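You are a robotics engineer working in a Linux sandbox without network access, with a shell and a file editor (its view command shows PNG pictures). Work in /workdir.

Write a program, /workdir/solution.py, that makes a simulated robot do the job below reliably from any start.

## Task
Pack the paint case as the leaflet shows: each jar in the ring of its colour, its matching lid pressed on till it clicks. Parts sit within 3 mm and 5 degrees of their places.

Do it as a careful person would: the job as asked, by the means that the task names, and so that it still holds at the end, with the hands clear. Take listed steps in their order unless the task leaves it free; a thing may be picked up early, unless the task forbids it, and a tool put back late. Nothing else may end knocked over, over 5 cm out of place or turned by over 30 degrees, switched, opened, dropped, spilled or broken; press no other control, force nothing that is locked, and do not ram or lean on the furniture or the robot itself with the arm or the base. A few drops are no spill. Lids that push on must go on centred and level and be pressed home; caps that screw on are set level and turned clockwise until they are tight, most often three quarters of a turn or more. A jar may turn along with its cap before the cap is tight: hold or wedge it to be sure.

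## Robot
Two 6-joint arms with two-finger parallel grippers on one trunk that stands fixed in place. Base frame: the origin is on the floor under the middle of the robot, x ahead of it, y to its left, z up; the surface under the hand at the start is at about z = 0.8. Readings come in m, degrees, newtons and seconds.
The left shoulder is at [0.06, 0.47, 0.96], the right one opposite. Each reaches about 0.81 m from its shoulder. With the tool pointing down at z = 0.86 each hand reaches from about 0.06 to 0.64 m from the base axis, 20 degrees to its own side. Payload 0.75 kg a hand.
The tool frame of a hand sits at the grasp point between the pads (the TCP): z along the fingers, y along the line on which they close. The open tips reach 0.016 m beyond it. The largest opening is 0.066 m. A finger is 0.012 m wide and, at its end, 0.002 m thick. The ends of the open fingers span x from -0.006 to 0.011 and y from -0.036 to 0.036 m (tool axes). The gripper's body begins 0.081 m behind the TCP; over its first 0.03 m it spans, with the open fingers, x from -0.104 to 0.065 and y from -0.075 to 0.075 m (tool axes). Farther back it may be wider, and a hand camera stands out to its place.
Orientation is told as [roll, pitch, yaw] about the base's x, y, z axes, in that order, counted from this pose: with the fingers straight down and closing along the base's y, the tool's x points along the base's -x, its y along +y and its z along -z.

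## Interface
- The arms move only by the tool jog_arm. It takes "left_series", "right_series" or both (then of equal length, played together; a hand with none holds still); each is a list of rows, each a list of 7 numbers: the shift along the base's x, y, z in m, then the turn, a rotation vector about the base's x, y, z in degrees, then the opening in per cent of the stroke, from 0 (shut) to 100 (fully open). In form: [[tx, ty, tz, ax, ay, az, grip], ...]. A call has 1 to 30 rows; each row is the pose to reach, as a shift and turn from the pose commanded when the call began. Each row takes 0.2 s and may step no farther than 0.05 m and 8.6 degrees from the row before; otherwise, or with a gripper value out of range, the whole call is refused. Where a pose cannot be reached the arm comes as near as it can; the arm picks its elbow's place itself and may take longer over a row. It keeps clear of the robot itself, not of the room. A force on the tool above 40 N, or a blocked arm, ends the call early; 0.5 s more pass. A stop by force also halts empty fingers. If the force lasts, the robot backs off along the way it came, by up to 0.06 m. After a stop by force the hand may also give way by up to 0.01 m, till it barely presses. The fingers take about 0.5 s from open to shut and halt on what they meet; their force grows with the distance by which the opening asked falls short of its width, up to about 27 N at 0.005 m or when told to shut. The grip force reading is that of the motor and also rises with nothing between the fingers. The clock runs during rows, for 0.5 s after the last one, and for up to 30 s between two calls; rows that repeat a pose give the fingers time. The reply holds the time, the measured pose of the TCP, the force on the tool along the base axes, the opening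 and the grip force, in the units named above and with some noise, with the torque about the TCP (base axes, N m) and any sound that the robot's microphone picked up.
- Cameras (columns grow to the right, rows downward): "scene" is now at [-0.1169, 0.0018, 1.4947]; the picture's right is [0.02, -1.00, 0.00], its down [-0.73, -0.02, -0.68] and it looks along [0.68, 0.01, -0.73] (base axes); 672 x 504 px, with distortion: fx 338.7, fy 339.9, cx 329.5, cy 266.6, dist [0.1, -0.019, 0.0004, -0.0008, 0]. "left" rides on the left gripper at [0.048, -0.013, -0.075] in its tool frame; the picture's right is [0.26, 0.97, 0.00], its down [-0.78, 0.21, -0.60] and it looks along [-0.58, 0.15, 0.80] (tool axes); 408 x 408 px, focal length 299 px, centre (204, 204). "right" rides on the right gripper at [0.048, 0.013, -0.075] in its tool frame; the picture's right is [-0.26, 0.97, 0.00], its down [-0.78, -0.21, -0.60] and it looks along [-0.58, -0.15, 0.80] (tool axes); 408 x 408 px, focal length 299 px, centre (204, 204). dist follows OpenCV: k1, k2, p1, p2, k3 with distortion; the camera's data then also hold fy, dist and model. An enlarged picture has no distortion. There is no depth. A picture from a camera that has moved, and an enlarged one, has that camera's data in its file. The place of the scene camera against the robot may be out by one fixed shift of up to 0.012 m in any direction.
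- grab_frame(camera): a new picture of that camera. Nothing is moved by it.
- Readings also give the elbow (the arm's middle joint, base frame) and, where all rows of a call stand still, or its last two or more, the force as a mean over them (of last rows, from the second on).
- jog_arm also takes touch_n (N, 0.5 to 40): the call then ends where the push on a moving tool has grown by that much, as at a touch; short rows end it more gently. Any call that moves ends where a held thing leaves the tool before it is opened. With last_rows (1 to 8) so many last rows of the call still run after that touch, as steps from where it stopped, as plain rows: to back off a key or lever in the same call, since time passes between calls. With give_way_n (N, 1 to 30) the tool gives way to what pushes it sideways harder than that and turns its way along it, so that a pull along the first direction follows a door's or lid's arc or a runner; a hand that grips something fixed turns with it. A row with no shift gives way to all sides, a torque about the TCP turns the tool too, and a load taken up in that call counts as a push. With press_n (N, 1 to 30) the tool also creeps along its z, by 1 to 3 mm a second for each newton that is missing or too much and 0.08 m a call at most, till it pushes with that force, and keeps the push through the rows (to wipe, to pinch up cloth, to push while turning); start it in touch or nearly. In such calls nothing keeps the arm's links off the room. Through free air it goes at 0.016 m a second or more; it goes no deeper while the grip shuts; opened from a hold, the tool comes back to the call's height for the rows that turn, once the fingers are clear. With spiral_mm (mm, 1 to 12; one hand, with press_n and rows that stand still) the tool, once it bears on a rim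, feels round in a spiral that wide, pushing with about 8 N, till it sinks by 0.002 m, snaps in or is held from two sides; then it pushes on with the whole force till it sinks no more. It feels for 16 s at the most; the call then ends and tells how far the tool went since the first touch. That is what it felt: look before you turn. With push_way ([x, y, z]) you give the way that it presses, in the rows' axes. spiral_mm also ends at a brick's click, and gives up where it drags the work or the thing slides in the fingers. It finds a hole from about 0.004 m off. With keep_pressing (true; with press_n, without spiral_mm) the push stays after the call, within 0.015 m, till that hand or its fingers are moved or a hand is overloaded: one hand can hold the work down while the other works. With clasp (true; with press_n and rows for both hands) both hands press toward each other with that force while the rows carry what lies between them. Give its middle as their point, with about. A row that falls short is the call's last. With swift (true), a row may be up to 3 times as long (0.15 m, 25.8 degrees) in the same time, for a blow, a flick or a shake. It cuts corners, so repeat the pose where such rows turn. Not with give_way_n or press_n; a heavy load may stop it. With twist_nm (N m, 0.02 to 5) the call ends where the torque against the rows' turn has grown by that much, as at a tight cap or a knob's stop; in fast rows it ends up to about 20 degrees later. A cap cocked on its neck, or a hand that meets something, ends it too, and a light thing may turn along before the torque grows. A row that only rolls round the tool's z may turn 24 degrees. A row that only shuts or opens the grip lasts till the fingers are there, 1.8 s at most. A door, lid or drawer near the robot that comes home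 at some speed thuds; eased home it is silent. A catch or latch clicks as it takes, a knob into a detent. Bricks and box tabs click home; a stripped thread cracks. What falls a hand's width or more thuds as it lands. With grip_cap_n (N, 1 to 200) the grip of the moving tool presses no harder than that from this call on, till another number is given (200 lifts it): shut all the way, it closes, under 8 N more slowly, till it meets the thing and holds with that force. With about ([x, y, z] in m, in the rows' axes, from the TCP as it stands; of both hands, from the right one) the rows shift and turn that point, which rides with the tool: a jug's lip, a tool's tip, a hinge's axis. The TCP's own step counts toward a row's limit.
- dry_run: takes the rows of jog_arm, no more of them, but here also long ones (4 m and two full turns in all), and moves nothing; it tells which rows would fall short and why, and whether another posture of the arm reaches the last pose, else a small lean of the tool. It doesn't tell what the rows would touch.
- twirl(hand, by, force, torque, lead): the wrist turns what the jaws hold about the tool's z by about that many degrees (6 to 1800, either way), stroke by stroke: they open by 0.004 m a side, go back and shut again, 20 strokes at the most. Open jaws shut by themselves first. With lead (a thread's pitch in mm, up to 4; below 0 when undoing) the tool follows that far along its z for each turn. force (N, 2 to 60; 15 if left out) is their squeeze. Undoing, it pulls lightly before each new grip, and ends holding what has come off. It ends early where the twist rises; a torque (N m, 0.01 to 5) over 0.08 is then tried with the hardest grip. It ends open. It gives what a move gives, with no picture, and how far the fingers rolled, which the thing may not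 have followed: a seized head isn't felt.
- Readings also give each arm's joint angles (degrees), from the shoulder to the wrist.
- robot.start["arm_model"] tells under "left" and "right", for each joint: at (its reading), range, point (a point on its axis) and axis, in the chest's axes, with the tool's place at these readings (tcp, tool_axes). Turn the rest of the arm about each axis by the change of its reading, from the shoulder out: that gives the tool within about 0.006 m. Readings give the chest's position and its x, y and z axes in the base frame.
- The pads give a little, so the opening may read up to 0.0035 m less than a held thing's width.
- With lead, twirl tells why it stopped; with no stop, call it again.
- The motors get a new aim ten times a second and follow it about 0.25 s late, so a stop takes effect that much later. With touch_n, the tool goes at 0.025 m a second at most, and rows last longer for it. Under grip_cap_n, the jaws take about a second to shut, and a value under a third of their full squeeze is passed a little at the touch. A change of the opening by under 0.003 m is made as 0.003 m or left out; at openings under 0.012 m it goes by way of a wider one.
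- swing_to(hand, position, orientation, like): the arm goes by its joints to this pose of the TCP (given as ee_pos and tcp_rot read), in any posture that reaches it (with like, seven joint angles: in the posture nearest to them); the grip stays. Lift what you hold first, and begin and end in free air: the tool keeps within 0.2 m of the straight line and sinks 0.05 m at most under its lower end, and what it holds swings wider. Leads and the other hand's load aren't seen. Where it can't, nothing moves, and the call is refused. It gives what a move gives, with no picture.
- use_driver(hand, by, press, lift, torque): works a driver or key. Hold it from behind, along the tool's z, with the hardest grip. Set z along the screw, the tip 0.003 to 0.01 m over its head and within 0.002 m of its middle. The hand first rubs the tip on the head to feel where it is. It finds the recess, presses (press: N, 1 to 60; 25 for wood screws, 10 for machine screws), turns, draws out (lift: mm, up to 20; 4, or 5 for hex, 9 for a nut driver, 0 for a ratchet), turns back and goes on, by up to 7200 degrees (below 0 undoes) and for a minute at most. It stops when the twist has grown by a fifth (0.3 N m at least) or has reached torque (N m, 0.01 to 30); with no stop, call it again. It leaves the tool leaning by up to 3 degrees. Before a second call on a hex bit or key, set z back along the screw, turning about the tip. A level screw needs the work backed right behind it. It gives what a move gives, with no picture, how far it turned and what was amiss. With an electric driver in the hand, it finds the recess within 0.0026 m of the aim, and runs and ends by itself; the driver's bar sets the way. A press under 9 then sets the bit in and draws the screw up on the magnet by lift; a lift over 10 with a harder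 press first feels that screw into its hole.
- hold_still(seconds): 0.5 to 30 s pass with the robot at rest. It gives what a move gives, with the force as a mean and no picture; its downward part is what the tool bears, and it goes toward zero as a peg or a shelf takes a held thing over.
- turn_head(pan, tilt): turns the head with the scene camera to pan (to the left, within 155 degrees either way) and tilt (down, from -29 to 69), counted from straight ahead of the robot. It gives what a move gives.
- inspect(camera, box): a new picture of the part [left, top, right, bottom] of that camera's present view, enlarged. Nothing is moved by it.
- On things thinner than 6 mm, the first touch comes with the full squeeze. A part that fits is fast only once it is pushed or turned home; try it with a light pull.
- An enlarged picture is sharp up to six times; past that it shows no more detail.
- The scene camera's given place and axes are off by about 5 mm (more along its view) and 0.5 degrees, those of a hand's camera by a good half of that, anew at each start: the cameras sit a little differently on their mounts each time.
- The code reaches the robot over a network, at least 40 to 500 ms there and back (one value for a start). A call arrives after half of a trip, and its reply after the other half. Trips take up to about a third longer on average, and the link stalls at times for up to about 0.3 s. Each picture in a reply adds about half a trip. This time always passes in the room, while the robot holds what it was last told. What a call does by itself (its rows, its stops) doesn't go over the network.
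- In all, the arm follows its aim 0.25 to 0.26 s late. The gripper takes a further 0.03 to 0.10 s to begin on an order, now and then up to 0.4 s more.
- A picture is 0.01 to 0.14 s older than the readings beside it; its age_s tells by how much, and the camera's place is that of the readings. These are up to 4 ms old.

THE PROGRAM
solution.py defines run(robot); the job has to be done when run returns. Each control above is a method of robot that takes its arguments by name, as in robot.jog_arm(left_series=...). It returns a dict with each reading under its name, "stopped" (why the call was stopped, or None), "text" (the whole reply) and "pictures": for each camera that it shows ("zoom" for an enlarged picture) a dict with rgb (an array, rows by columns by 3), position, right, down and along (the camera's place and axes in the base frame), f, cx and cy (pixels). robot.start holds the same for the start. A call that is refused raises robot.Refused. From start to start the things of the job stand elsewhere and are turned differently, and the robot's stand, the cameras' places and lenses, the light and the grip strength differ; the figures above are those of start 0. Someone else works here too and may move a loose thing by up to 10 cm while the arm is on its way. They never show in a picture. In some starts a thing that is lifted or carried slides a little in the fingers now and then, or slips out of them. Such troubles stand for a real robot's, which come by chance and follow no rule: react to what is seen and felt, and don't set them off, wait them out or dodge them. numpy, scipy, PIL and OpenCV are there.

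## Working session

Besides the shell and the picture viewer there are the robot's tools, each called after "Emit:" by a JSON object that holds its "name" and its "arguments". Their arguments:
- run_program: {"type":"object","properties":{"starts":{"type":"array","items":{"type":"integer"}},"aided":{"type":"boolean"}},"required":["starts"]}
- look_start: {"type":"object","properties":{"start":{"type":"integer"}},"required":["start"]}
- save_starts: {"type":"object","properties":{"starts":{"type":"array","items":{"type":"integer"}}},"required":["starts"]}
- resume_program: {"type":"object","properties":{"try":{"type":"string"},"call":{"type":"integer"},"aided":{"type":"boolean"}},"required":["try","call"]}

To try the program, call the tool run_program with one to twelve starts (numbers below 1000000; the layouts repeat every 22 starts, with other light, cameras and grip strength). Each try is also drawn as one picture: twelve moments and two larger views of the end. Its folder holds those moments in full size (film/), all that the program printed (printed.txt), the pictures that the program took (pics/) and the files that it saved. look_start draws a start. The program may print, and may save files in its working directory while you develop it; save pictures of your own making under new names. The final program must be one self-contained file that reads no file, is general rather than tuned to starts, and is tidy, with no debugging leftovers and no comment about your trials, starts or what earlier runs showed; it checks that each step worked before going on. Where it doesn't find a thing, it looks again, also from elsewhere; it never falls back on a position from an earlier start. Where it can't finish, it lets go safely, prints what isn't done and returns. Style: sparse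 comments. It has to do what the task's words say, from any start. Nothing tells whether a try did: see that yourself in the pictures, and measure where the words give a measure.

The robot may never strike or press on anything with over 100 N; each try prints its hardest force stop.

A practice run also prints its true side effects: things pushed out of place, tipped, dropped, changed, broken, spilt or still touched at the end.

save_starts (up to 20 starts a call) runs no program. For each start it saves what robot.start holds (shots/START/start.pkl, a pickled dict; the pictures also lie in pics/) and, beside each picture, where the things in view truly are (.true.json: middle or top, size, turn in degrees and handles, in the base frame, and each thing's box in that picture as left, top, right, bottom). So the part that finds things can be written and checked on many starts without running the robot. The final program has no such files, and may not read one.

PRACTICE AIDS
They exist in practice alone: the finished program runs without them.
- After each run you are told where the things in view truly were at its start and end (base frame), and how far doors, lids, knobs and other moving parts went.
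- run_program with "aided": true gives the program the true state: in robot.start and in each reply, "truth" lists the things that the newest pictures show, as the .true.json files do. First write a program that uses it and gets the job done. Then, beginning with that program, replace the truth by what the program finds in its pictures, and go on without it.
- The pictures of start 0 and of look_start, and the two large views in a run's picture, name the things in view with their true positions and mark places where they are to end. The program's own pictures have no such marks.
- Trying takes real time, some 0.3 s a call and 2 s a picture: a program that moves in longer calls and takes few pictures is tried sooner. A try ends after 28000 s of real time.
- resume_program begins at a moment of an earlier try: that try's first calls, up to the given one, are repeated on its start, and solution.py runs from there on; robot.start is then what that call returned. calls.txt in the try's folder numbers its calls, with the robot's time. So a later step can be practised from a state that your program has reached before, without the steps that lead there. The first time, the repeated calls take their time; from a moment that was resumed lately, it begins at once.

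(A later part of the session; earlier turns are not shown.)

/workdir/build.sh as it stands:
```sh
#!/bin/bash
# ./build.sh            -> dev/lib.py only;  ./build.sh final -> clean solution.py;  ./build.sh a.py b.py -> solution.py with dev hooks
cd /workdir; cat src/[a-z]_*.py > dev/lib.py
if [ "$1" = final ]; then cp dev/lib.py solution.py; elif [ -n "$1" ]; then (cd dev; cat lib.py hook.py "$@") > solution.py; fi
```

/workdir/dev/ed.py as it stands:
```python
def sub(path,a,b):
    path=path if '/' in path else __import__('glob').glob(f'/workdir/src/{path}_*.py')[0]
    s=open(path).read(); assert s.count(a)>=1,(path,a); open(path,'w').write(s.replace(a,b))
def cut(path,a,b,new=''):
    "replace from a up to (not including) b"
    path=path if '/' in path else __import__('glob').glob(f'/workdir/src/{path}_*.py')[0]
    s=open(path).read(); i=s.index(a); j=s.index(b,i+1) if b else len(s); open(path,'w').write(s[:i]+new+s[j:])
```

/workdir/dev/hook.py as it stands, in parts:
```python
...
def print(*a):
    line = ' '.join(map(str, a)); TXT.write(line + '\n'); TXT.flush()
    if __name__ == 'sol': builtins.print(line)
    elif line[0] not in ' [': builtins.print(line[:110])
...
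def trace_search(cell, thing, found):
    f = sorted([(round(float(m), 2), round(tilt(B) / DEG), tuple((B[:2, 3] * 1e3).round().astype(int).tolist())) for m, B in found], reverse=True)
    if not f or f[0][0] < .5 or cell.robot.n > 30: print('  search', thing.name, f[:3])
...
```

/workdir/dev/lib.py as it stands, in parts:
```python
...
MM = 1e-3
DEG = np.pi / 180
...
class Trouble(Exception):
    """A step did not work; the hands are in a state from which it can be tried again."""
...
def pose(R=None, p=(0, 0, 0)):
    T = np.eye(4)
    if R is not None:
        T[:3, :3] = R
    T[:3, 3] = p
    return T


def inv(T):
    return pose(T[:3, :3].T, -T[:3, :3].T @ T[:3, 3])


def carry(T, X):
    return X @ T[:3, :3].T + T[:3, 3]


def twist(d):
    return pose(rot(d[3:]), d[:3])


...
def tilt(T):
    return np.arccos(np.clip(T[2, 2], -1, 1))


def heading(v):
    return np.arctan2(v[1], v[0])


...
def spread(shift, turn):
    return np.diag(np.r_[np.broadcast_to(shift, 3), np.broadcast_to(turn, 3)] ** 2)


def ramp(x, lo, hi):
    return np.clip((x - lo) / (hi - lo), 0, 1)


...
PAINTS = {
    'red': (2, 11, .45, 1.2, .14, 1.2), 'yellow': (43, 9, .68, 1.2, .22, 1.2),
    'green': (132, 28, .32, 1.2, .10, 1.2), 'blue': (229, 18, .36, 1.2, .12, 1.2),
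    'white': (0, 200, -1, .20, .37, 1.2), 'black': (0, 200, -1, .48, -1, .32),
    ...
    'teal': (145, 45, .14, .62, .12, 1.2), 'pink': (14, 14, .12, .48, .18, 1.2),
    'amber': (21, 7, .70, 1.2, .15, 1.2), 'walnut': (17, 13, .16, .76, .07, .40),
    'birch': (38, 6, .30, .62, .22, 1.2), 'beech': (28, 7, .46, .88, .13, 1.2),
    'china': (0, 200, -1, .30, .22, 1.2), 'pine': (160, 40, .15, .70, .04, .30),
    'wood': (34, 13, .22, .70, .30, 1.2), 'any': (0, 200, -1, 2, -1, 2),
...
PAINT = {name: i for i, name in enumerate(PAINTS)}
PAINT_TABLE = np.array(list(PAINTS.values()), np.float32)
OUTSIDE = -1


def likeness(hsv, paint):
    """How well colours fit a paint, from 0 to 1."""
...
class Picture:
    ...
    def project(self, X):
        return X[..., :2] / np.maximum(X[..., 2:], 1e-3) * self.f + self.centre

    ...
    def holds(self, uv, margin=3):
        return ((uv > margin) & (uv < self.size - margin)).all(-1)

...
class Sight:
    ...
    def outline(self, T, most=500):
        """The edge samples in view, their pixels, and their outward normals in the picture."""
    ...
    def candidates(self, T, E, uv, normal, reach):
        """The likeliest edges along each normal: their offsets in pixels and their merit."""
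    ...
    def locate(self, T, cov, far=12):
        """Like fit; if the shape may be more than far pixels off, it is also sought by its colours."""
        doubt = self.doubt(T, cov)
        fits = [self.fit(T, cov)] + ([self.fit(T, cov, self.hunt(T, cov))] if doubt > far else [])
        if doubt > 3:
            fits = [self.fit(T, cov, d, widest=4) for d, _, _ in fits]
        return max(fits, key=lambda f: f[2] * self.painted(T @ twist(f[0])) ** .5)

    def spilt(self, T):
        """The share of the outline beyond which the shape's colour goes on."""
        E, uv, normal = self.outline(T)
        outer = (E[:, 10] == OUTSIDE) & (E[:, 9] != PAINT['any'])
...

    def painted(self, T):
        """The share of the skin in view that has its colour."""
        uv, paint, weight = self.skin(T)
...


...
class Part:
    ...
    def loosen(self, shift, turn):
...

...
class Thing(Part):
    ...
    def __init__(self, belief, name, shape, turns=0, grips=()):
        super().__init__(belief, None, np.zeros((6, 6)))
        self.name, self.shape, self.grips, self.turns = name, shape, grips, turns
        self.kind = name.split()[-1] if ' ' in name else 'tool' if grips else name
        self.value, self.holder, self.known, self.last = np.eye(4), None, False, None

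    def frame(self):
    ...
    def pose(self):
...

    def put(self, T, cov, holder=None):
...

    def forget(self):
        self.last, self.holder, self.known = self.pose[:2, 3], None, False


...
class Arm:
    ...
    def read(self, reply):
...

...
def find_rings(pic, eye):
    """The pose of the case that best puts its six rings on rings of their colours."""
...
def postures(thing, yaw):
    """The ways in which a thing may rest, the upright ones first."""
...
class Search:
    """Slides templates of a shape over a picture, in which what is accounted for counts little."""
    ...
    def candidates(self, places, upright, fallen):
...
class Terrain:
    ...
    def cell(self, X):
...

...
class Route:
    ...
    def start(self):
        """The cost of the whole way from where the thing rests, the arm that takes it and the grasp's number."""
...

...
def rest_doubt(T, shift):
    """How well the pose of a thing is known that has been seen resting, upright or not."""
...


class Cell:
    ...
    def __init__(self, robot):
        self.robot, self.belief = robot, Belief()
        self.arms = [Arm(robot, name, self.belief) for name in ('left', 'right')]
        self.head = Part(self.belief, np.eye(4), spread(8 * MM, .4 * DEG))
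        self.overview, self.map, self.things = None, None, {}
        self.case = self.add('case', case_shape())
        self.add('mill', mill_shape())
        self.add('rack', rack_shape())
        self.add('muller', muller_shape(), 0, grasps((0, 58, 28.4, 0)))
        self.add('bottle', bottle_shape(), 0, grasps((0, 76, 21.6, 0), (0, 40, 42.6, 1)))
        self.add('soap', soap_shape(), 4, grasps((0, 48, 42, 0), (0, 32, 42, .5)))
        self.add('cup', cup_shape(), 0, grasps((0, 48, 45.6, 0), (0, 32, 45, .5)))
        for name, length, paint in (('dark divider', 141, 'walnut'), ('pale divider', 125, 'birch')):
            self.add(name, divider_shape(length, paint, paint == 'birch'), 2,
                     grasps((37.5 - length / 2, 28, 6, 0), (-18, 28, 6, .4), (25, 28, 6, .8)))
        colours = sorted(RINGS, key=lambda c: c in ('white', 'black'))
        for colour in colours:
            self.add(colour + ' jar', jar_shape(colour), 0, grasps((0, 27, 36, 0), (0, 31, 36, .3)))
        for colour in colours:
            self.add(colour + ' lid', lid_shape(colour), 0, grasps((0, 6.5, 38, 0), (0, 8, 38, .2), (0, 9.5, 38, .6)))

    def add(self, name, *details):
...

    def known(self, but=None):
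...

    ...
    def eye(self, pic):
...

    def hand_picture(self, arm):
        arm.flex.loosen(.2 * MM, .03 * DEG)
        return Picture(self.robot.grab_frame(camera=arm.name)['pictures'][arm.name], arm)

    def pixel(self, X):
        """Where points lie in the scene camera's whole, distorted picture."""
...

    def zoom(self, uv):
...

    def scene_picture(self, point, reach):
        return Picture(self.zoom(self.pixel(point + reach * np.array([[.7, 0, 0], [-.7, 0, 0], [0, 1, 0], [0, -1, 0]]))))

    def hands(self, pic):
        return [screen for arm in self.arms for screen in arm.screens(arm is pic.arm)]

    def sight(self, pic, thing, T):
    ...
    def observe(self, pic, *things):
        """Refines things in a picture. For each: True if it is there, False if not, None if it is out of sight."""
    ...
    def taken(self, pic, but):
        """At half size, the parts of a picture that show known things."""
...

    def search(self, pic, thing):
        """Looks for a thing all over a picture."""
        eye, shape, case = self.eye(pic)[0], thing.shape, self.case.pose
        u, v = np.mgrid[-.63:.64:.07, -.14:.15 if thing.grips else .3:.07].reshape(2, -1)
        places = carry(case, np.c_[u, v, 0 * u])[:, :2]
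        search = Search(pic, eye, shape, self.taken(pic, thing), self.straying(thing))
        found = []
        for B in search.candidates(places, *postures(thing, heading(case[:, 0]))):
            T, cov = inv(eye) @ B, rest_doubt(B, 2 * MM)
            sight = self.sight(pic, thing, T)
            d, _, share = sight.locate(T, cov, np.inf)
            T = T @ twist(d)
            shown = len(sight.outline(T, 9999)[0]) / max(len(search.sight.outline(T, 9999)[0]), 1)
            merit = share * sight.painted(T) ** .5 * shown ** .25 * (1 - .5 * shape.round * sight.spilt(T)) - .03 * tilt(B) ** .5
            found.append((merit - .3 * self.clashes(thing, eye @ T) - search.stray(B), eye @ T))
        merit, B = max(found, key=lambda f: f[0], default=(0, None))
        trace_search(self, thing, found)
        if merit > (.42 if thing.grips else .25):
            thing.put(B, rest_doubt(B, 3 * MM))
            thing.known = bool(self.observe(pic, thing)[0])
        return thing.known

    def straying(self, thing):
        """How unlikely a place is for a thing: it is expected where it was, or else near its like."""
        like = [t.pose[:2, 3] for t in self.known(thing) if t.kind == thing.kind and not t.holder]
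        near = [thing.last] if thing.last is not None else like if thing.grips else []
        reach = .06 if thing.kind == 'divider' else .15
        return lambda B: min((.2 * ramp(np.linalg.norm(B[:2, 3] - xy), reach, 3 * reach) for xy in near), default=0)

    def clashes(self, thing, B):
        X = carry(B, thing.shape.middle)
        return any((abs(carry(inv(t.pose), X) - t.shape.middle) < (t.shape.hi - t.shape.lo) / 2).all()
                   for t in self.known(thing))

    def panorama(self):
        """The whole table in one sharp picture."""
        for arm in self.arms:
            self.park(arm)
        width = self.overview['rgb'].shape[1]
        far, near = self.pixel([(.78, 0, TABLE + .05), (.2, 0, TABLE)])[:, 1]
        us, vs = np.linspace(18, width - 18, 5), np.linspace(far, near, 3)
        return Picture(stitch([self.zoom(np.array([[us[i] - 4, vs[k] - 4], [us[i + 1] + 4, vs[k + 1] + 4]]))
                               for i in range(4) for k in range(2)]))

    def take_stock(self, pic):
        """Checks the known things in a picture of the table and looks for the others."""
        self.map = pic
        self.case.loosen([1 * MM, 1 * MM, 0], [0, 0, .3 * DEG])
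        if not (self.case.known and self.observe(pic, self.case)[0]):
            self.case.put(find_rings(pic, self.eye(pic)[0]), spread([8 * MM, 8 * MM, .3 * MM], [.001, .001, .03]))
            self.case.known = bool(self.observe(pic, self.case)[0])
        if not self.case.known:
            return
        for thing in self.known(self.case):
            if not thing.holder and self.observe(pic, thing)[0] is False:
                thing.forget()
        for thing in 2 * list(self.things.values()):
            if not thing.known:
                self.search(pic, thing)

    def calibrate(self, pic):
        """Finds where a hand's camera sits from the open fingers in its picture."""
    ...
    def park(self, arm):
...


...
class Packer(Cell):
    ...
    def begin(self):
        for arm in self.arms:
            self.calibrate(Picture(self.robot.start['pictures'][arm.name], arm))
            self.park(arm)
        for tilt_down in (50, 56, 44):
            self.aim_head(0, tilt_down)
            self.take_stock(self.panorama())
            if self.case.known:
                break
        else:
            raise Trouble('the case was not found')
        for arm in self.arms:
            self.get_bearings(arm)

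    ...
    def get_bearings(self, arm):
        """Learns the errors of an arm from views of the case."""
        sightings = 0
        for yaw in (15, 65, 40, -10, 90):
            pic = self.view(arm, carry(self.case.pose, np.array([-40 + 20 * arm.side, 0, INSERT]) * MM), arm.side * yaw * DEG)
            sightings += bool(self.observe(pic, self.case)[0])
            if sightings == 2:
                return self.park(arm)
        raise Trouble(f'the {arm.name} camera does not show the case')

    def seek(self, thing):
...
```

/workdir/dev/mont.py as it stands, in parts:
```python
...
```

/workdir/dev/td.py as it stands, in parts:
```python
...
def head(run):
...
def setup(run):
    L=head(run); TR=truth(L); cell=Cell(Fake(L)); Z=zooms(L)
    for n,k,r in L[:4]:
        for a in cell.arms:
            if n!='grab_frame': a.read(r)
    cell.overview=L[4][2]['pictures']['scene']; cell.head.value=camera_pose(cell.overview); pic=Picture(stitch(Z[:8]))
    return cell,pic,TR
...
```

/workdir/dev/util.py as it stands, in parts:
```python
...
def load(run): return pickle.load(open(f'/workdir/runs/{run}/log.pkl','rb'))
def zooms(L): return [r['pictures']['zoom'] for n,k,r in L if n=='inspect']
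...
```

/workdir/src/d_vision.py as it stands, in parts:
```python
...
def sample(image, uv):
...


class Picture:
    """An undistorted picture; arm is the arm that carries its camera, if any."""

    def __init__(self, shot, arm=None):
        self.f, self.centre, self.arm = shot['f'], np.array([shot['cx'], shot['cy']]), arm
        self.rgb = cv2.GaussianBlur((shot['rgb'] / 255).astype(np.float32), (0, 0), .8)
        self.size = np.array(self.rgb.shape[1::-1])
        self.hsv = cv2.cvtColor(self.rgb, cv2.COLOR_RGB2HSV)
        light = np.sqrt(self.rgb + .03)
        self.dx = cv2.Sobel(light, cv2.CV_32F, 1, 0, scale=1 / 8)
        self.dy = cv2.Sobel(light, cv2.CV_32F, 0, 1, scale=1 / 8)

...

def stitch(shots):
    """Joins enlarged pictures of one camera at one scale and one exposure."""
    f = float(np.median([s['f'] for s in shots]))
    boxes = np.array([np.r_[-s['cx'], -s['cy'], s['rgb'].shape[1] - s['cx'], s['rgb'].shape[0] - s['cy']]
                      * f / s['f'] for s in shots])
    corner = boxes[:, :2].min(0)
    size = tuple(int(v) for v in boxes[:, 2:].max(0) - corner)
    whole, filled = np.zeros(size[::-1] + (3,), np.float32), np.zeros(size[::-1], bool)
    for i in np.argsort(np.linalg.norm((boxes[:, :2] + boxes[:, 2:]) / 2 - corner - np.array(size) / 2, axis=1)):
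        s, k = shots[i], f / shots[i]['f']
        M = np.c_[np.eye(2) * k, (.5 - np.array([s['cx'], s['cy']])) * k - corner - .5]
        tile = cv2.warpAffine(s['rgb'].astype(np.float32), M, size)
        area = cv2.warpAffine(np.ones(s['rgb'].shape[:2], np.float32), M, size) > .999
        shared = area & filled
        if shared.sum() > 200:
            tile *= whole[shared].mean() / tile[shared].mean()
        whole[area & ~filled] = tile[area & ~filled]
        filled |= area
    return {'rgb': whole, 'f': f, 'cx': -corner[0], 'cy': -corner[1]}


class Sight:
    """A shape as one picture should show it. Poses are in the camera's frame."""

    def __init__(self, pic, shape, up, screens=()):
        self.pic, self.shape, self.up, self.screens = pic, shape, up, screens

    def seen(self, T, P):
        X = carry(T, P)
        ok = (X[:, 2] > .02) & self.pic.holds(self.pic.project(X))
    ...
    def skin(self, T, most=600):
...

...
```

View /tmp/b.jpg

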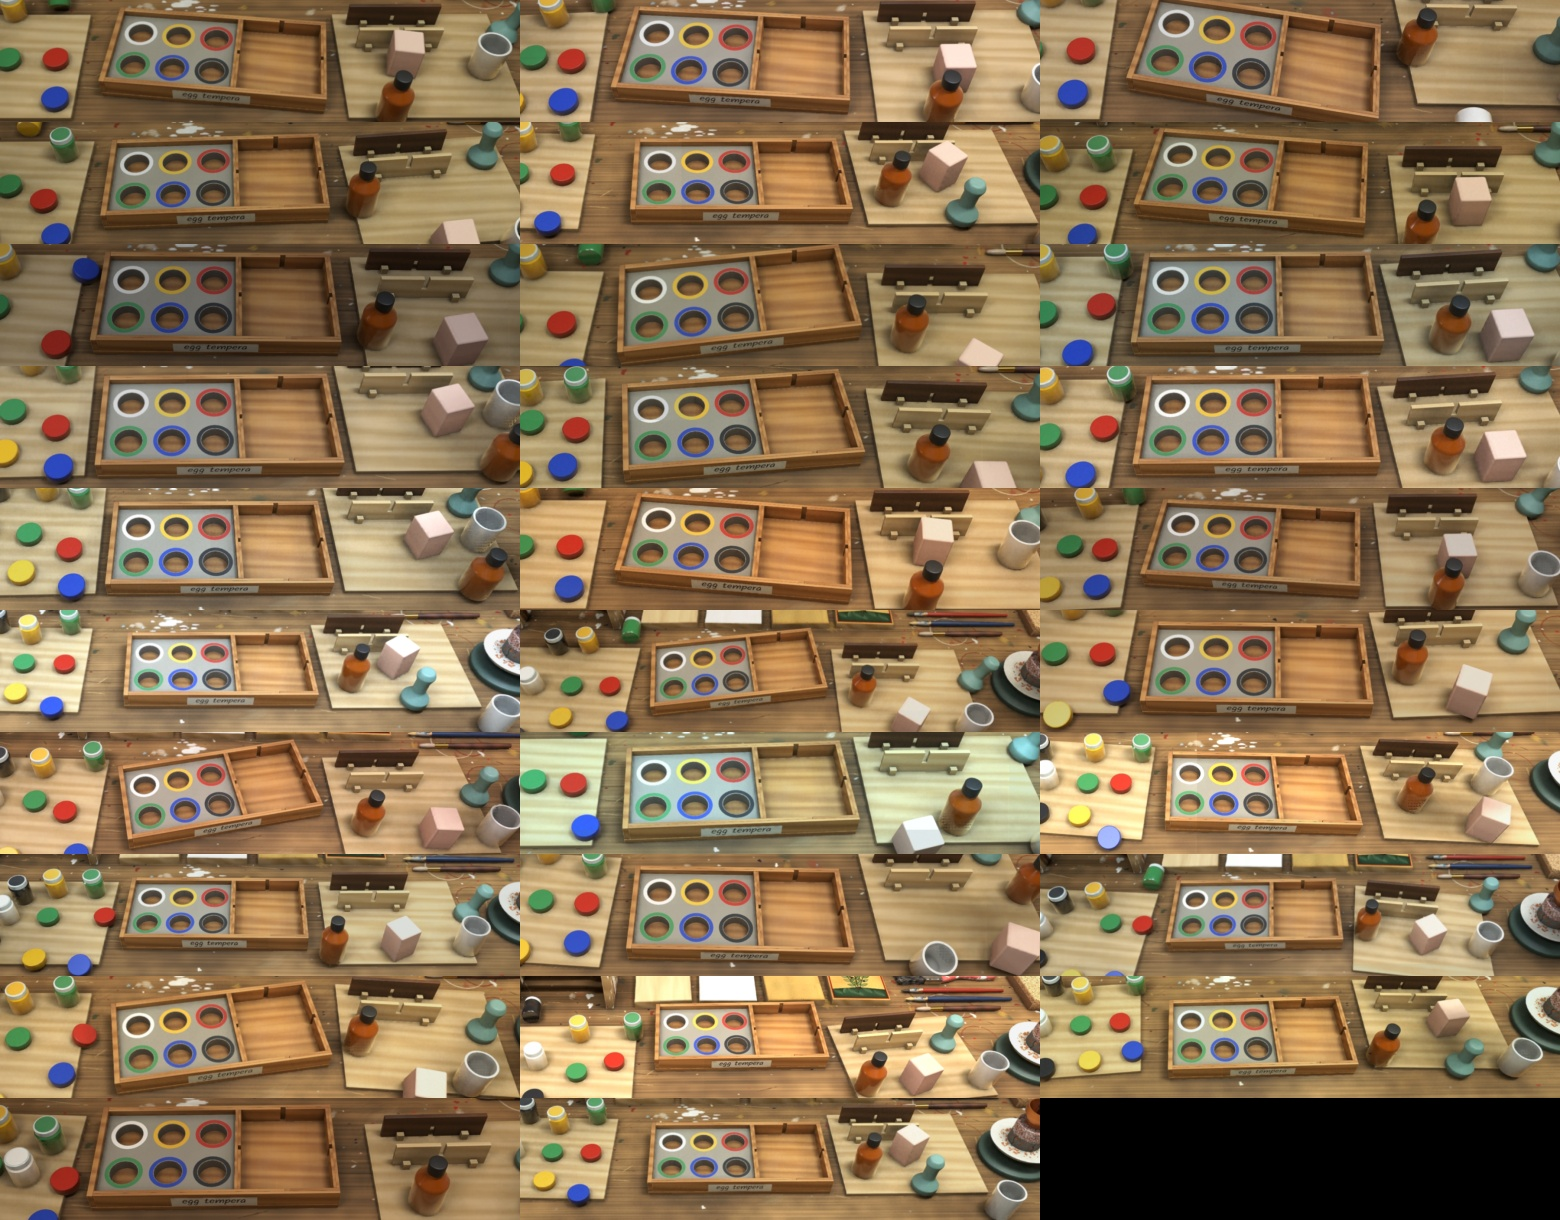

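```bash
cd /workdir/dev && cat > t15.py <<'E'
from td import *
for run in ['009_start116','009_start113','020_start212','019_start4','020_start211']:
    L=head(run); Z=zooms(L); print(run,np.array([z['rgb'].mean()/255 for z in Z]),'whole',L[4][2]['pictures']['scene']['rgb'].mean()/255)
for n in range(209,220):
    L=load(f'020_start{n}'); H=[(k['camera'],r['pictures'][k['camera']]['rgb']/255) for m,k,r in L if m=='grab_frame' and k['camera']!='scene']
    print(n,np.array([p.mean() for c,p in H]),np.array([np.percentile(p.max(2),90) for c,p in H]),H[0][1].mean((0,1))/H[0][1].mean(),H[3][1].mean((0,1))/H[3][1].mean())
L=load('019_start0'); H=[(k['camera'],r['pictures'][k['camera']]['rgb']/255) for m,k,r in L if m=='grab_frame' and k['camera']!='scene']
for cam in ('left','right'): print(cam,np.percentile([p.mean() for c,p in H if c==cam],[0,10,50,90,100]),np.percentile([p[-30:,:60].mean() for c,p in H if c==cam],[0,10,50,90,100]))
E
python3 t15.py
```

```text
009_start116 [0.16 0.32 0.28 0.22 0.14 0.21 0.24 0.18] whole 0.18261678513998192
009_start113 [0.22 0.47 0.34 0.32 0.19 0.22 0.25 0.19] whole 0.2725648322600645
020_start212 [0.27 0.25 0.47 0.49 0.49 0.49 0.44 0.44] whole 0.2956000610120591
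019_start4 [0.27 0.27 0.53 0.4  0.52 0.37 0.44 0.33] whole 0.317161081253489
020_start211 [0.28 0.34 0.59 0.41 0.53 0.41 0.47 0.36] whole 0.33536142080288905
209 [0.26 0.26 0.23 0.2  0.26 0.24] [0.64 0.57 0.52 0.5  0.61 0.56] [1.24 1.   0.76] [1.23 1.01 0.77]
210 [0.28 0.29 0.22 0.35 0.32 0.34] [0.66 0.64 0.53 0.73 0.67 0.71] [1.18 1.01 0.81] [1.23 1.01 0.77]
211 [0.24 0.24 0.26 0.33 0.33 0.3 ] [0.61 0.53 0.57 0.69 0.69 0.66] [1.19 1.01 0.8 ] [1.2  1.01 0.79]
212 [0.26 0.29 0.27 0.27 0.29 0.26] [0.65 0.64 0.59 0.58 0.64 0.6 ] [1.21 1.01 0.77] [1.19 1.02 0.79]
213 [0.3  0.3  0.28 0.28 0.29 0.29] [0.66 0.62 0.58 0.64 0.6  0.62] [1.19 1.01 0.8 ] [1.19 1.   0.81]
214 [0.26 0.26 0.25 0.3  0.27 0.27] [0.61 0.57 0.56 0.7  0.65 0.65] [1.2  1.01 0.79] [1.21 1.02 0.77]
215 [0.3  0.32 0.26 0.33 0.35 0.34] [0.67 0.65 0.55 0.75 0.73 0.71] [1.19 1.01 0.8 ] [1.19 1.01 0.8 ]
216 [0.29 0.3  0.25 0.34 0.38 0.37] [0.68 0.69 0.58 0.72 0.84 0.81] [1.22 1.02 0.76] [1.24 1.02 0.75]
217 [0.38 0.39 0.29 0.29 0.3  0.27] [0.9  0.81 0.65 0.69 0.68 0.63] [1.19 1.   0.8 ] [1.25 1.01 0.75]
218 [0.29 0.27 0.27 0.24 0.28 0.26] [0.76 0.61 0.62 0.59 0.67 0.65] [1.25 1.01 0.73] [1.24 1.02 0.73]
219 [0.29 0.3  0.22 0.27 0.28 0.28] [0.66 0.61 0.47 0.61 0.6  0.6 ] [1.12 1.03 0.85] [1.23 1.01 0.76]
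left [0.17 0.2  0.25 0.29 0.34] [0.03 0.05 0.1  0.32 0.68]
right [0.14 0.16 0.22 0.26 0.32] [0.02 0.02 0.19 0.37 0.65]
```

```bash
cd /workdir/dev && cat > t16.py <<'E'
from td import *
D=pickle.load(open('colours.pkl','rb'))
def norm(rgb,g):
    rgb=rgb.copy(); r,gr,b=rgb.T
    rgb[:,0]+=.35*np.maximum(gr-b,0)*ramp(r,.94,.99)*ramp(gr,.75,.95)
    burnt=ramp(rgb.min(1),.85,.98)[:,None]
    return (rgb*(g+(g.max()-g)*burnt)).astype(np.float32)
print(np.array([np.median(d['ring grey'],0)/np.median(d['insert'],0) for d in D.values()]).mean(0),np.array([np.median(d['ring grey'],0)/np.median(d['insert'],0) for d in D.values()]).std(0))
keys=sorted({k for d in D.values() for k in d if '/' in k})
for k in keys:
    A=[];sc=[];sc0=[]
    for run,d in D.items():
        if k not in d or len(d[k][0])<15: continue
        g=np.array([.57,.56,.52])/np.median(d['ring grey'],0); rgb,w=d[k]; hsv=cv2.cvtColor(norm(rgb,g)[None],cv2.COLOR_RGB2HSV)[0]; h0=cv2.cvtColor(rgb[None],cv2.COLOR_RGB2HSV)[0]
        p=PAINT[k.split('/')[1]]; sc.append(likeness(hsv,p)@w/w.sum()); sc0.append(likeness(h0,p)@w/w.sum())
        hsv[:,0]=(hsv[:,0]-PAINT_TABLE[p,0]+180)%360-180+PAINT_TABLE[p,0]; A.append(hsv[np.random.rand(len(w))<w/w.max()])
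    A=np.vstack(A); print(f'{k:22s}',*[np.percentile(A[:,i],[8,50,92]).round(2 if i else 0) for i in range(3)],'raw',np.percentile(sc0,[0,15,50]),'norm',np.percentile(sc,[0,15,50]))
E
python3 t16.py
```

```text
[0.99 0.98 0.96] [0.   0.01 0.01]
black jar/black        [-148. -125.   39.] [0.08 0.13 0.45] [0.13 0.22 0.31] raw [0.44 0.75 0.85] norm [0.89 0.93 0.94]
black jar/neck         [-166.   45.  167.] [0.02 0.04 0.1 ] [0.45 0.54 0.72] raw [0.98 1.   1.  ] norm [1. 1. 1.]
blue jar/blue          [229. 230. 367.] [0.14 0.63 0.69] [0.24 0.51 0.63] raw [0.66 0.67 0.7 ] norm [0.71 0.72 0.72]
blue jar/neck          [-168. -139.  161.] [0.03 0.07 0.19] [0.46 0.55 0.75] raw [0.93 1.   1.  ] norm [0.93 0.99 1.  ]
bottle/amber           [22. 24. 30.] [0.5  0.77 0.87] [0.28 0.43 0.53] raw [0.41 0.66 0.75] norm [0.59 0.63 0.68]
bottle/black           [-146.   22.   34.] [0.02 0.08 0.47] [0.11 0.19 0.25] raw [0.78 0.84 0.9 ] norm [0.86 0.9  0.96]
cup/china              [25. 33. 37.] [0.07 0.23 0.39] [0.34 0.45 0.57] raw [0.17 0.48 0.71] norm [0.66 0.75 0.82]
cup/white              [-156. -139.   34.] [0.01 0.03 0.09] [0.66 0.8  0.9 ] raw [1. 1. 1.] norm [1. 1. 1.]
dark divider/walnut    [21. 27. 30.] [0.38 0.55 0.61] [0.15 0.19 0.35] raw [0.11 0.82 0.88] norm [0.9  0.92 0.94]
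green jar/green        [ 50. 135. 140.] [0.35 0.43 0.47] [0.29 0.47 0.53] raw [0.59 0.6  0.63] norm [0.6  0.61 0.64]
green jar/neck         [-173.  127.  173.] [0.03 0.06 0.11] [0.51 0.57 0.77] raw [0.99 1.   1.  ] norm [1. 1. 1.]
muller/teal            [ 90. 168. 179.] [0.16 0.23 0.26] [0.23 0.4  0.58] raw [0.7  0.73 0.85] norm [0.83 0.87 0.89]
pale divider/birch     [34. 35. 40.] [0.29 0.43 0.48] [0.33 0.44 0.76] raw [0.02 0.89 0.97] norm [0.83 0.89 0.96]
red jar/neck           [-166.   -3.  166.] [0.02 0.05 0.17] [0.43 0.53 0.68] raw [0.88 0.91 0.95] norm [0.93 0.97 0.99]
red jar/red            [ 2.  6. 22.] [0.53 0.64 0.77] [0.3  0.48 0.6 ] raw [0.7  0.71 0.73] norm [0.72 0.73 0.75]
red lid/red            [ 4.  5. 15.] [0.67 0.77 0.8 ] [0.34 0.65 0.67] raw [0.88 0.9  0.91] norm [0.9  0.91 0.92]
soap/pink              [14. 19. 28.] [0.05 0.3  0.37] [0.39 0.5  0.88] raw [0.52 0.61 0.85] norm [0.51 0.64 0.96]
white jar/neck         [-167.   62.  162.] [0.02 0.04 0.09] [0.47 0.6  0.79] raw [0.91 1.   1.  ] norm [1. 1. 1.]
white jar/white        [-159.   36.  147.] [0.   0.05 0.34] [0.43 0.73 0.85] raw [0.61 0.67 0.73] norm [0.76 0.77 0.8 ]
white lid/white        [-165.  -79.  162.] [0.   0.04 0.24] [0.4  0.76 0.85] raw [0.84 0.86 0.89] norm [0.9  0.91 0.92]
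yellow jar/neck        [ 39.  59. 140.] [0.03 0.07 0.23] [0.51 0.59 0.76] raw [0.69 0.83 0.88] norm [0.91 0.93 0.96]
yellow jar/yellow      [36. 43. 46.] [0.56 0.67 0.77] [0.42 0.7  0.79] raw [0.23 0.51 0.76] norm [0.27 0.42 0.68]
yellow lid/yellow      [37. 45. 49.] [0.63 0.78 0.83] [0.4  0.78 0.84] raw [0.11 0.38 0.96] norm [0.19 0.74 0.96]
```

```bash
cd /workdir/dev && python3 - <<'E'
from ed import *
cut('d','class Picture:','        self.size =','''def developed(rgb, gain):
    """Balanced colours from 0 to about 1. Where warm colours are burnt out, the red that was lost is made good."""
    rgb = (rgb / 255).astype(np.float32)
    red, green, blue = np.moveaxis(rgb, -1, 0)
    red += .35 * np.maximum(green - blue, 0) * ramp(red, .94, .99) * ramp(green, .75, .95)
    return rgb * (gain + (gain.max() - gain) * ramp(rgb.min(2, keepdims=True), .85, .98)).astype(np.float32)


def stitch(shots, gain):
    """Joins pictures of one camera at one scale and one exposure; gives the whole, its focal length and centre."""
    f = float(np.median([s['f'] for s in shots]))
    boxes = np.array([(np.r_[0, 0, s['rgb'].shape[1::-1]] - 2 * [s['cx'], s['cy']]) * f / s['f'] for s in shots])
    corner = boxes[:, :2].min(0)
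    size = tuple(round(v) for v in boxes[:, 2:].max(0) - corner)
    whole, filled = np.zeros(size[::-1] + (3,), np.float32), np.zeros(size[::-1], bool)
    middles = (boxes[:, :2] + boxes[:, 2:]) / 2 - corner
    for i in np.argsort(np.linalg.norm(middles - np.array(size) / 2, axis=1)):
        s, k = shots[i], f / shots[i]['f']
        M = np.c_[np.eye(2) * k, (.5 - np.array([s['cx'], s['cy']])) * k - corner - .5]
        tile = cv2.warpAffine(developed(s['rgb'], gain), M, size)
        area = cv2.warpAffine(np.ones(s['rgb'].shape[:2], np.float32), M, size) > .999
        shared = area & filled
        if shared.sum() > 200:
            tile *= whole[shared].mean() / tile[shared].mean()
        whole[area & ~filled] = tile[area & ~filled]
        filled |= area
    return whole, f, -corner


class Picture:
    """An undistorted picture, made of one shot or more; arm is the arm that carries its camera, if any."""

    def __init__(self, shots, gain, arm=None):
        self.shots, self.arm = shots, arm
        rgb, self.f, self.centre = stitch(shots, gain)
        self.rgb = cv2.GaussianBlur(rgb, (0, 0), .8)
''')
s=open('/workdir/src/d_vision.py').read(); i=s.rindex('def stitch(shots):'); j=s.index('class Sight:'); open('/workdir/src/d_vision.py','w').write(s[:i]+s[j:])
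sub('i',"""        self.overview, self.map, self.things = None, None, {}
""","""        self.gains = {camera: np.ones(3) for camera in [None] + self.arms}
        self.overview, self.map, self.things = None, None, {}
""")
sub('i',"""    def hand_picture(self, arm):
        arm.flex.loosen(.2 * MM, .03 * DEG)
        return Picture(self.robot.grab_frame(camera=arm.name)['pictures'][arm.name], arm)
""","""    def picture(self, shots, arm=None):
        return Picture(shots, self.gains[arm], arm)

    def balance(self, pic):
        \"\"\"Sets a camera's colour balance by the case's grey insert, and gives the picture anew.\"\"\"
        T = inv(self.eye(pic)[0]) @ self.case.pose
        uv, paint, _ = self.sight(pic, self.case, T).skin(T, 9999)
        if (paint == PAINT['grey']).sum() > 40:
            self.gains[pic.arm] *= GREY / np.median(sample(pic.rgb, uv[paint == PAINT['grey']]), 0)
        return self.picture(pic.shots, pic.arm)

    def hand_picture(self, arm):
        arm.flex.loosen(.2 * MM, .03 * DEG)
        return self.picture([self.robot.grab_frame(camera=arm.name)['pictures'][arm.name]], arm)
""")
cut('i','    def scene_picture(','    def hands(','''    def scene_picture(self, point, reach):
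        around = reach * np.array([[.7, 0, 0], [-.7, 0, 0], [0, 1, 0], [0, -1, 0]])
        return self.picture([self.zoom(self.pixel(point + around))])

''')
sub('i',"""        return Picture(stitch([self.zoom(np.array([[us[i] - 4, vs[k] - 4], [us[i + 1] + 4, vs[k + 1] + 4]]))
                               for i in range(4) for k in range(2)]))
""","""        return self.picture([self.zoom(np.array([[us[i] - 4, vs[k] - 4], [us[i + 1] + 4, vs[k + 1] + 4]]))
                             for i in range(4) for k in range(2)])
""")
cut('i','    def take_stock(','        for thing in self.known(self.case):','''    def find_case(self, pic):
        self.case.loosen([1 * MM, 1 * MM, 0], [0, 0, .3 * DEG])
        if not (self.case.known and self.observe(pic, self.case)[0]):
            self.case.put(find_rings(pic, self.eye(pic)[0]), spread([8 * MM, 8 * MM, .3 * MM], [.001, .001, .03]))
            self.case.known = bool(self.observe(pic, self.case)[0])
        return self.case.known

    def take_stock(self, pic):
        """Checks the known things in a picture of the table and looks for the others."""
        self.map = pic
        if not self.find_case(pic):
            raise Trouble('the case is not to be seen')
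''')
sub('j',"self.calibrate(Picture(self.robot.start['pictures'][arm.name], arm))","self.calibrate(self.picture([self.robot.start['pictures'][arm.name]], arm))")
sub('j',"""            self.take_stock(self.panorama())
            if self.case.known:
                break
        else:
            raise Trouble('the case was not found')
""","""            if self.find_case(pic := self.panorama()):
                break
        else:
            raise Trouble('the case was not found')
        self.take_stock(self.balance(pic))
""")
sub('j',"""            sightings += bool(self.observe(pic, self.case)[0])
            if sightings == 2:
                return self.park(arm)
""","""            sightings += bool(self.observe(pic, self.case)[0])
            if sightings == 2:
                self.balance(pic)
                return self.park(arm)
""")
sub('b',"OUTSIDE = -1\n","OUTSIDE = -1\nGREY = np.array([.57, .56, .52])\n")
sub('b',"'yellow': (43, 9, .68,","'yellow': (44, 8, .58,")
sub('b',"'amber': (21, 7, .70,","'amber': (22, 7, .65,")
sub('b',"'china': (0, 200, -1, .30,","'china': (0, 200, -1, .34,")
sub('b',"'blue': (229, 18, .36,","'blue': (229, 18, .30,")
s=open('td.py').read()
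s=s.replace("pic=Picture(stitch(Z[:8]))","pic=cell.picture(Z[:8]); cell.find_case(pic); pic=cell.balance(pic)")
open('td.py','w').write(s)
E
cd ..; ./build.sh; cd dev; cat > t17.py <<'E'
from td import *
for n in list(range(209,220))+[224]:
    run=f'020_start{n}'; cell,pic,TR=setup(run); L=load(run); out=[]
    for a in cell.arms: a.read(L[0][2]); cell.calibrate(cell.picture([L[0][2]['pictures'][a.name]],a))
    seen=set()
    for m,k,r in L[1:]:
        if m=='jog_arm':
            for a in cell.arms: a.read(r)
        if m=='grab_frame' and k['camera']!='scene' and k['camera'] not in seen:
            seen.add(k['camera']); a=cell.arms[k['camera']=='right']; p=cell.picture([r['pictures'][a.name]],a); ok=cell.observe(p,cell.case); cell.balance(p); out+=[ok,GREY/cell.gains[a]]
    print(n,*out)
E
python3 t17.py
```

```text
209 [True] [0.47 0.43 0.37] [True] [0.43 0.39 0.33]
210 [True] [0.44 0.41 0.39] [True] [0.6  0.55 0.47]
211 [True] [0.49 0.47 0.4 ] [True] [0.54 0.52 0.46]
212 [True] [0.47 0.44 0.39] [True] [0.47 0.47 0.41]
213 [True] [0.49 0.46 0.41] [True] [0.55 0.52 0.45]
214 [True] [0.43 0.4  0.36] [True] [0.59 0.56 0.48]
215 [True] [0.47 0.45 0.42] [True] [0.61 0.58 0.52]
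216 [True] [0.5  0.47 0.41] [True] [0.63 0.58 0.48]
217 [True] [0.67 0.62 0.52] [True] [0.55 0.47 0.4 ]
218 [True] [0.61 0.56 0.45] [True] [0.51 0.48 0.39]
219 [True] [0.43 0.45 0.42] [True] [0.51 0.48 0.41]
224 [True] [0.51 0.52 0.46] [True] [0.55 0.51 0.42]
```

```bash
cd /workdir/dev && python3 - <<'E'
from ed import *
cut('i','    def search(','    def clashes(','''    def search(self, pic, thing):
        """Looks for a thing all over a picture; places that are not convincing are kept as hints."""
        eye, case = self.eye(pic)[0], self.case.pose
        u, v = np.mgrid[-.63:.64:.07, -.14:.15 if thing.grips else .3:.07].reshape(2, -1)
        places = carry(case, np.c_[u, v, 0 * u])[:, :2]
        search = Search(pic, eye, thing.shape, self.taken(pic, thing), self.straying(thing))
        found = [self.judge(search, thing, B) for B in search.candidates(places, *postures(thing, heading(case[:, 0])))]
        found.sort(key=lambda f: -f[0])
        trace_search(self, thing, found)
        if not pic.arm:
            thing.hints = [B[:2, 3] for merit, B in found if merit > .2]
        for merit, B in found[:1]:
            if merit > (.42 if thing.grips else .25):
                thing.put(B, rest_doubt(B, 3 * MM))
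                thing.known = bool(self.observe(pic, thing)[0])
        return thing.known

    def judge(self, search, thing, B):
        """The merit of a pose found for a thing, and that pose refined."""
        pic, shape, T = search.pic, thing.shape, inv(search.eye) @ B
        sight = self.sight(pic, thing, T)
        d, _, share = sight.locate(T, rest_doubt(B, 2 * MM), np.inf)
        T = T @ twist(d)
        shown = len(sight.outline(T, 9999)[0]) / max(len(search.sight.outline(T, 9999)[0]), 1)
        framed = pic.holds(pic.project(carry(T, shape.cloud))).mean()
        merit = share * (sight.painted(T) * framed) ** .5 * shown ** .35 * (1 - .5 * shape.round * sight.spilt(T))
        return merit - .03 * tilt(B) ** .5 - .3 * self.clashes(thing, search.eye @ T) - search.stray(B), search.eye @ T

    def straying(self, thing):
        """How unlikely a place is for a thing: it is expected where it was, or else near its like."""
        like = [t.pose[:2, 3] for t in self.known(thing) if t.kind == thing.kind and not t.holder]
        near = [thing.last] if thing.last is not None else like if thing.grips else []
        reach = .06 if thing.kind == 'divider' else .15

        def stray(B):
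            away = min((ramp(np.linalg.norm(B[:2, 3] - xy), reach, 3 * reach) for xy in near), default=0)
            return .2 * away + .1 * sum(np.linalg.norm(B[:2, 3] - xy) < 15 * MM for xy in thing.refuted)
        return stray

''')
sub('e',"""        self.value, self.holder, self.known, self.last = np.eye(4), None, False, None
""","""        self.value, self.holder, self.known = np.eye(4), None, False
        self.last, self.hints, self.refuted = None, [], []
""")
sub('e',"""    def forget(self):
        self.last, self.holder, self.known = self.pose[:2, 3], None, False
""","""    def forget(self, refuted=False):
        self.last, self.holder, self.known = self.pose[:2, 3], None, False
        if refuted:
            self.refuted.append(self.last)
""")
E
cd ..; ./build.sh; cd dev; cat > tall.sh <<'E'
#!/bin/bash
cd /workdir/dev; R=($(ls pan | sed s/.pkl//)); n=${#R[@]}; export OMP_NUM_THREADS=1
python3 td.py ${R[@]:0:$((n/2))} > /tmp/td_a.txt 2>&1 & python3 td.py ${R[@]:$((n/2))} > /tmp/td_b.txt 2>&1; wait
cat /tmp/td_a.txt /tmp/td_b.txt | cut -c1-150 | grep -B1 "^ " | grep -v "^--"
E
chmod +x tall.sh; timeout 1500 ./tall.sh
```

```text
Still running in the background as job /tmp/bash_jobs.1000/b92bcdc7e17f (pid 5185).
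```

```bash
cd /workdir && awk '/fetch dark divider/{f=1} /fetch muller/{f=0} f' runs/019_start1/log.txt | cut -c1-100 | sed 's/dark divider//' | head -42
```

```text
[60] fetch  right cost 0.1 lean 0 pinch [-33.   0.  28.] tilt 1 stops 1 t=233 clock=112
  [67] grasp  [ 0.58 -0.95  0.5  -0.13 -0.26 -0.68] lean 12 z 0.8043
  [70] deliver  cost 0.1 stop 0 w 4.9 
  [77] ready  [ 0.24 -0.73 43.03  0.2   0.07  0.28] lean 2
  [78] peck  40 ok [-0.22 -1.4  38.32 -0.3   0.12 -0.02]
  [80] peck  26 ok [-0.29 -2.5  23.87  0.06 -0.5   0.71]
  [82] ends  [-1.37  3.34] [-0.43 -1.76 26.98  1.9  -0.35  1.28]
  [87] ready  [ 0.45 -1.2  42.75 -0.2   0.28 -0.37] lean 2
  [88] peck  40 ok [-0.37 -0.07 35.59  0.13 -0.33  0.43]
  [90] peck  26 ok [-0.21 -1.22 21.76 -0.42  0.13  0.08]
  [92] ends  [-3.82 -5.  ] [ 0.38 -1.52 21.59 -0.5  -0.09 -0.32]
  [93] peck  20 STUCK [-0.35 -0.77 21.32 -0.37  0.2  -0.33]
  [98] ready  [-0.76  0.12 43.15 -0.15 -0.06 -0.02] lean 2
  [99] peck  40 ok [ 0.61  0.16 34.    0.24 -0.18  0.55]
  [101] peck  26 ok [ 0.16 -1.85 22.08 -0.32  0.05 -0.18]
  [103] ends  [-3.07 -5.8 ] [ 0.55 -2.29 21.57 -1.12  0.13 -0.27]
  [104] peck  20 STUCK [-0.27 -0.39 21.54 -0.11  0.12 -0.27]
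  [109] ready  [ 0.46 -0.45 41.66 -0.05 -0.39  0.14] lean 1
  [110] peck  40 ok [ 0.75 -0.92 34.48 -0.2   0.03  0.12]
  [112] peck  26 ok [ 1.1  -0.22 22.68  0.28 -0.32  0.19]
  [114] ends  [-4.05 -3.43] [ 0.61  0.05 22.26  0.23  0.04  0.34]
  [115] peck  20 STUCK [ 0.25  0.13 22.16  0.24  0.14  0.34]
  [120] ready  [-1.31 -1.26 43.56 -0.08  0.24 -0.45] lean 1
  [121] peck  40 ok [ 0.44  0.32 37.3   0.49 -0.09  0.22]
  [123] peck  26 ok [-0.47 -1.47 21.88 -0.29  0.08  0.09]
  [125] ends  [-3.85 -5.38] [-0.5  -1.72 21.39 -0.64  0.27  0.33]
  [126] peck  20 STUCK [-1.1  -1.22 20.66 -0.43  0.35  0.22]
  [131] ready  [ 0.01  0.49 41.3  -0.25 -0.06  0.42] lean 1
  [132] peck  40 ok [ 0.4   0.62 37.61  0.25 -0.22  0.01]
  [134] peck  26 ok [ 0.29 -1.36 22.41 -0.17  0.43 -0.04]
  [136] ends  [-3.33 -4.02] [ 0.43 -1.55 22.32 -0.3   0.48  0.02]
  [137] peck  20 STUCK [ 0.04 -1.28 21.52  0.17  0.14  0.32]
  [142] ready  [-0.21 -0.94 42.8   0.16 -0.04 -0.13] lean 0
  [143] peck  40 ok [ 0.27 -0.81 37.7   0.17 -0.03 -0.05]
  [145] peck  26 ok [ 0.17  0.88 23.47  0.36 -0.13  0.42]
  [147] ends  [-3.87 -0.09] [ 0.05  1.49 24.02  1.51  0.07  0.54]
  [152] ready  [ 0.62  0.26 41.85  0.06 -0.06 -0.01] lean 2
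  [153] peck  40 ok [ 0.06  0.61 38.08  0.19  0.23 -0.03]
  [155] peck  26 ok [-0.33  0.65 22.98  0.21  0.23 -0.06]
  [157] ends  [-2.57 -4.49] [-0.17  0.13 22.47 -0.8   0.22 -0.17]
  [158] peck  20 STUCK [-0.6   0.8  21.23  0.13  0.32 -0.28]
  [163] ready  [-1.61  0.61 42.91  0.09  0.16  0.06] lean 1
```

```bash
cd /workdir && awk '/fetch pale divider/{f=1} /fetch dark/{f=0} f' runs/019_start1/log.txt | cut -c1-120 | sed 's/pale divider//' | tail -4;  awk '/fetch dark divider/{f=1} /fetch muller/{f=0} f' runs/019_start1/log.txt | cut -c1-120 | sed 's/dark divider//' | tail -10; cd dev; python3 - <<'E'
from util import *
L=load('019_start1'); ims=[]
for i in (113,114,124,125,244,245,250):
    for j in (i,):
        n,k,r=L[j]
        for c,p in r.get('pictures',{}).items():
            a=p['rgb']; print(j,n,c,a.shape); ims.append(cv2.resize((255*(a/255)**.7).astype('u1'),(600,600*a.shape[0]//a.shape[1]),interpolation=cv2.INTER_CUBIC))
ims=[np.pad(i,((0,600-len(i)),(0,0),(0,0))) for i in ims[:3]]
cv2.imwrite('/tmp/b.jpg',np.hstack(ims)[...,::-1])
E
```

```text
  [52] peck  26 ok [ 0.63 -0.22 22.38  0.14 -0.26 -0.13]
  [54] ends  [-3.92 -3.84] [ 0.59  0.02 22.12  0.24  0.02 -0.05]
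  [57] sunk  [ 0.3   0.11 -0.04  0.37  0.02 -0.11] true@57 [ 1.26 -0.43  1.  ] tilt 0
  [60] placed  [ 0.4  -0.43 -0.32 -0.48  0.09 -0.13] true@60 [ 1.26 -0.43 -0.  ] tilt 0
  [232] ends  [-1.35 -4.21] [ 0.89 -2.61 23.22 -1.19 -0.54 -0.74]
  [233] peck  20 STUCK [-0.8  -1.21 21.52 -0.05 -0.24  0.18]
  [238] ready  [ 0.33 -2.05 41.95 -0.03 -0.29  0.28] lean 10
  [239] peck  40 ok [ 0.28 -1.81 37.03 -0.27  0.21 -0.25]
  [241] peck  26 ok [ 0.24  0.66 22.85  0.26  0.26  0.02]
  [243] ends  [-3.72 -3.46] [ 0.44  0.76 22.41  0.09  0.56 -0.02]
  [244] peck  20 ok [ 0.52  0.38 17.61  0.26  0.25  0.21]
  [246] ends  [-2.82 -1.95] [ 0.46  0.37 17.62  0.33  0.43  0.21]
  [249] sunk  [ 0.2   0.93 -2.2   0.45  0.29  0.03] true@249 [ 0.26 -0.5  -0.  ] tilt 0
  [252] placed  [ 0.41  1.17 -2.11  0.74  0.52 -0.06] true@252 [ 0.26 -0.5  -0.  ] tilt 0
113 grab_frame right (408, 408, 3)
114 inspect zoom (506, 672, 3)
124 grab_frame right (408, 408, 3)
125 inspect zoom (506, 672, 3)
245 grab_frame right (408, 408, 3)
```

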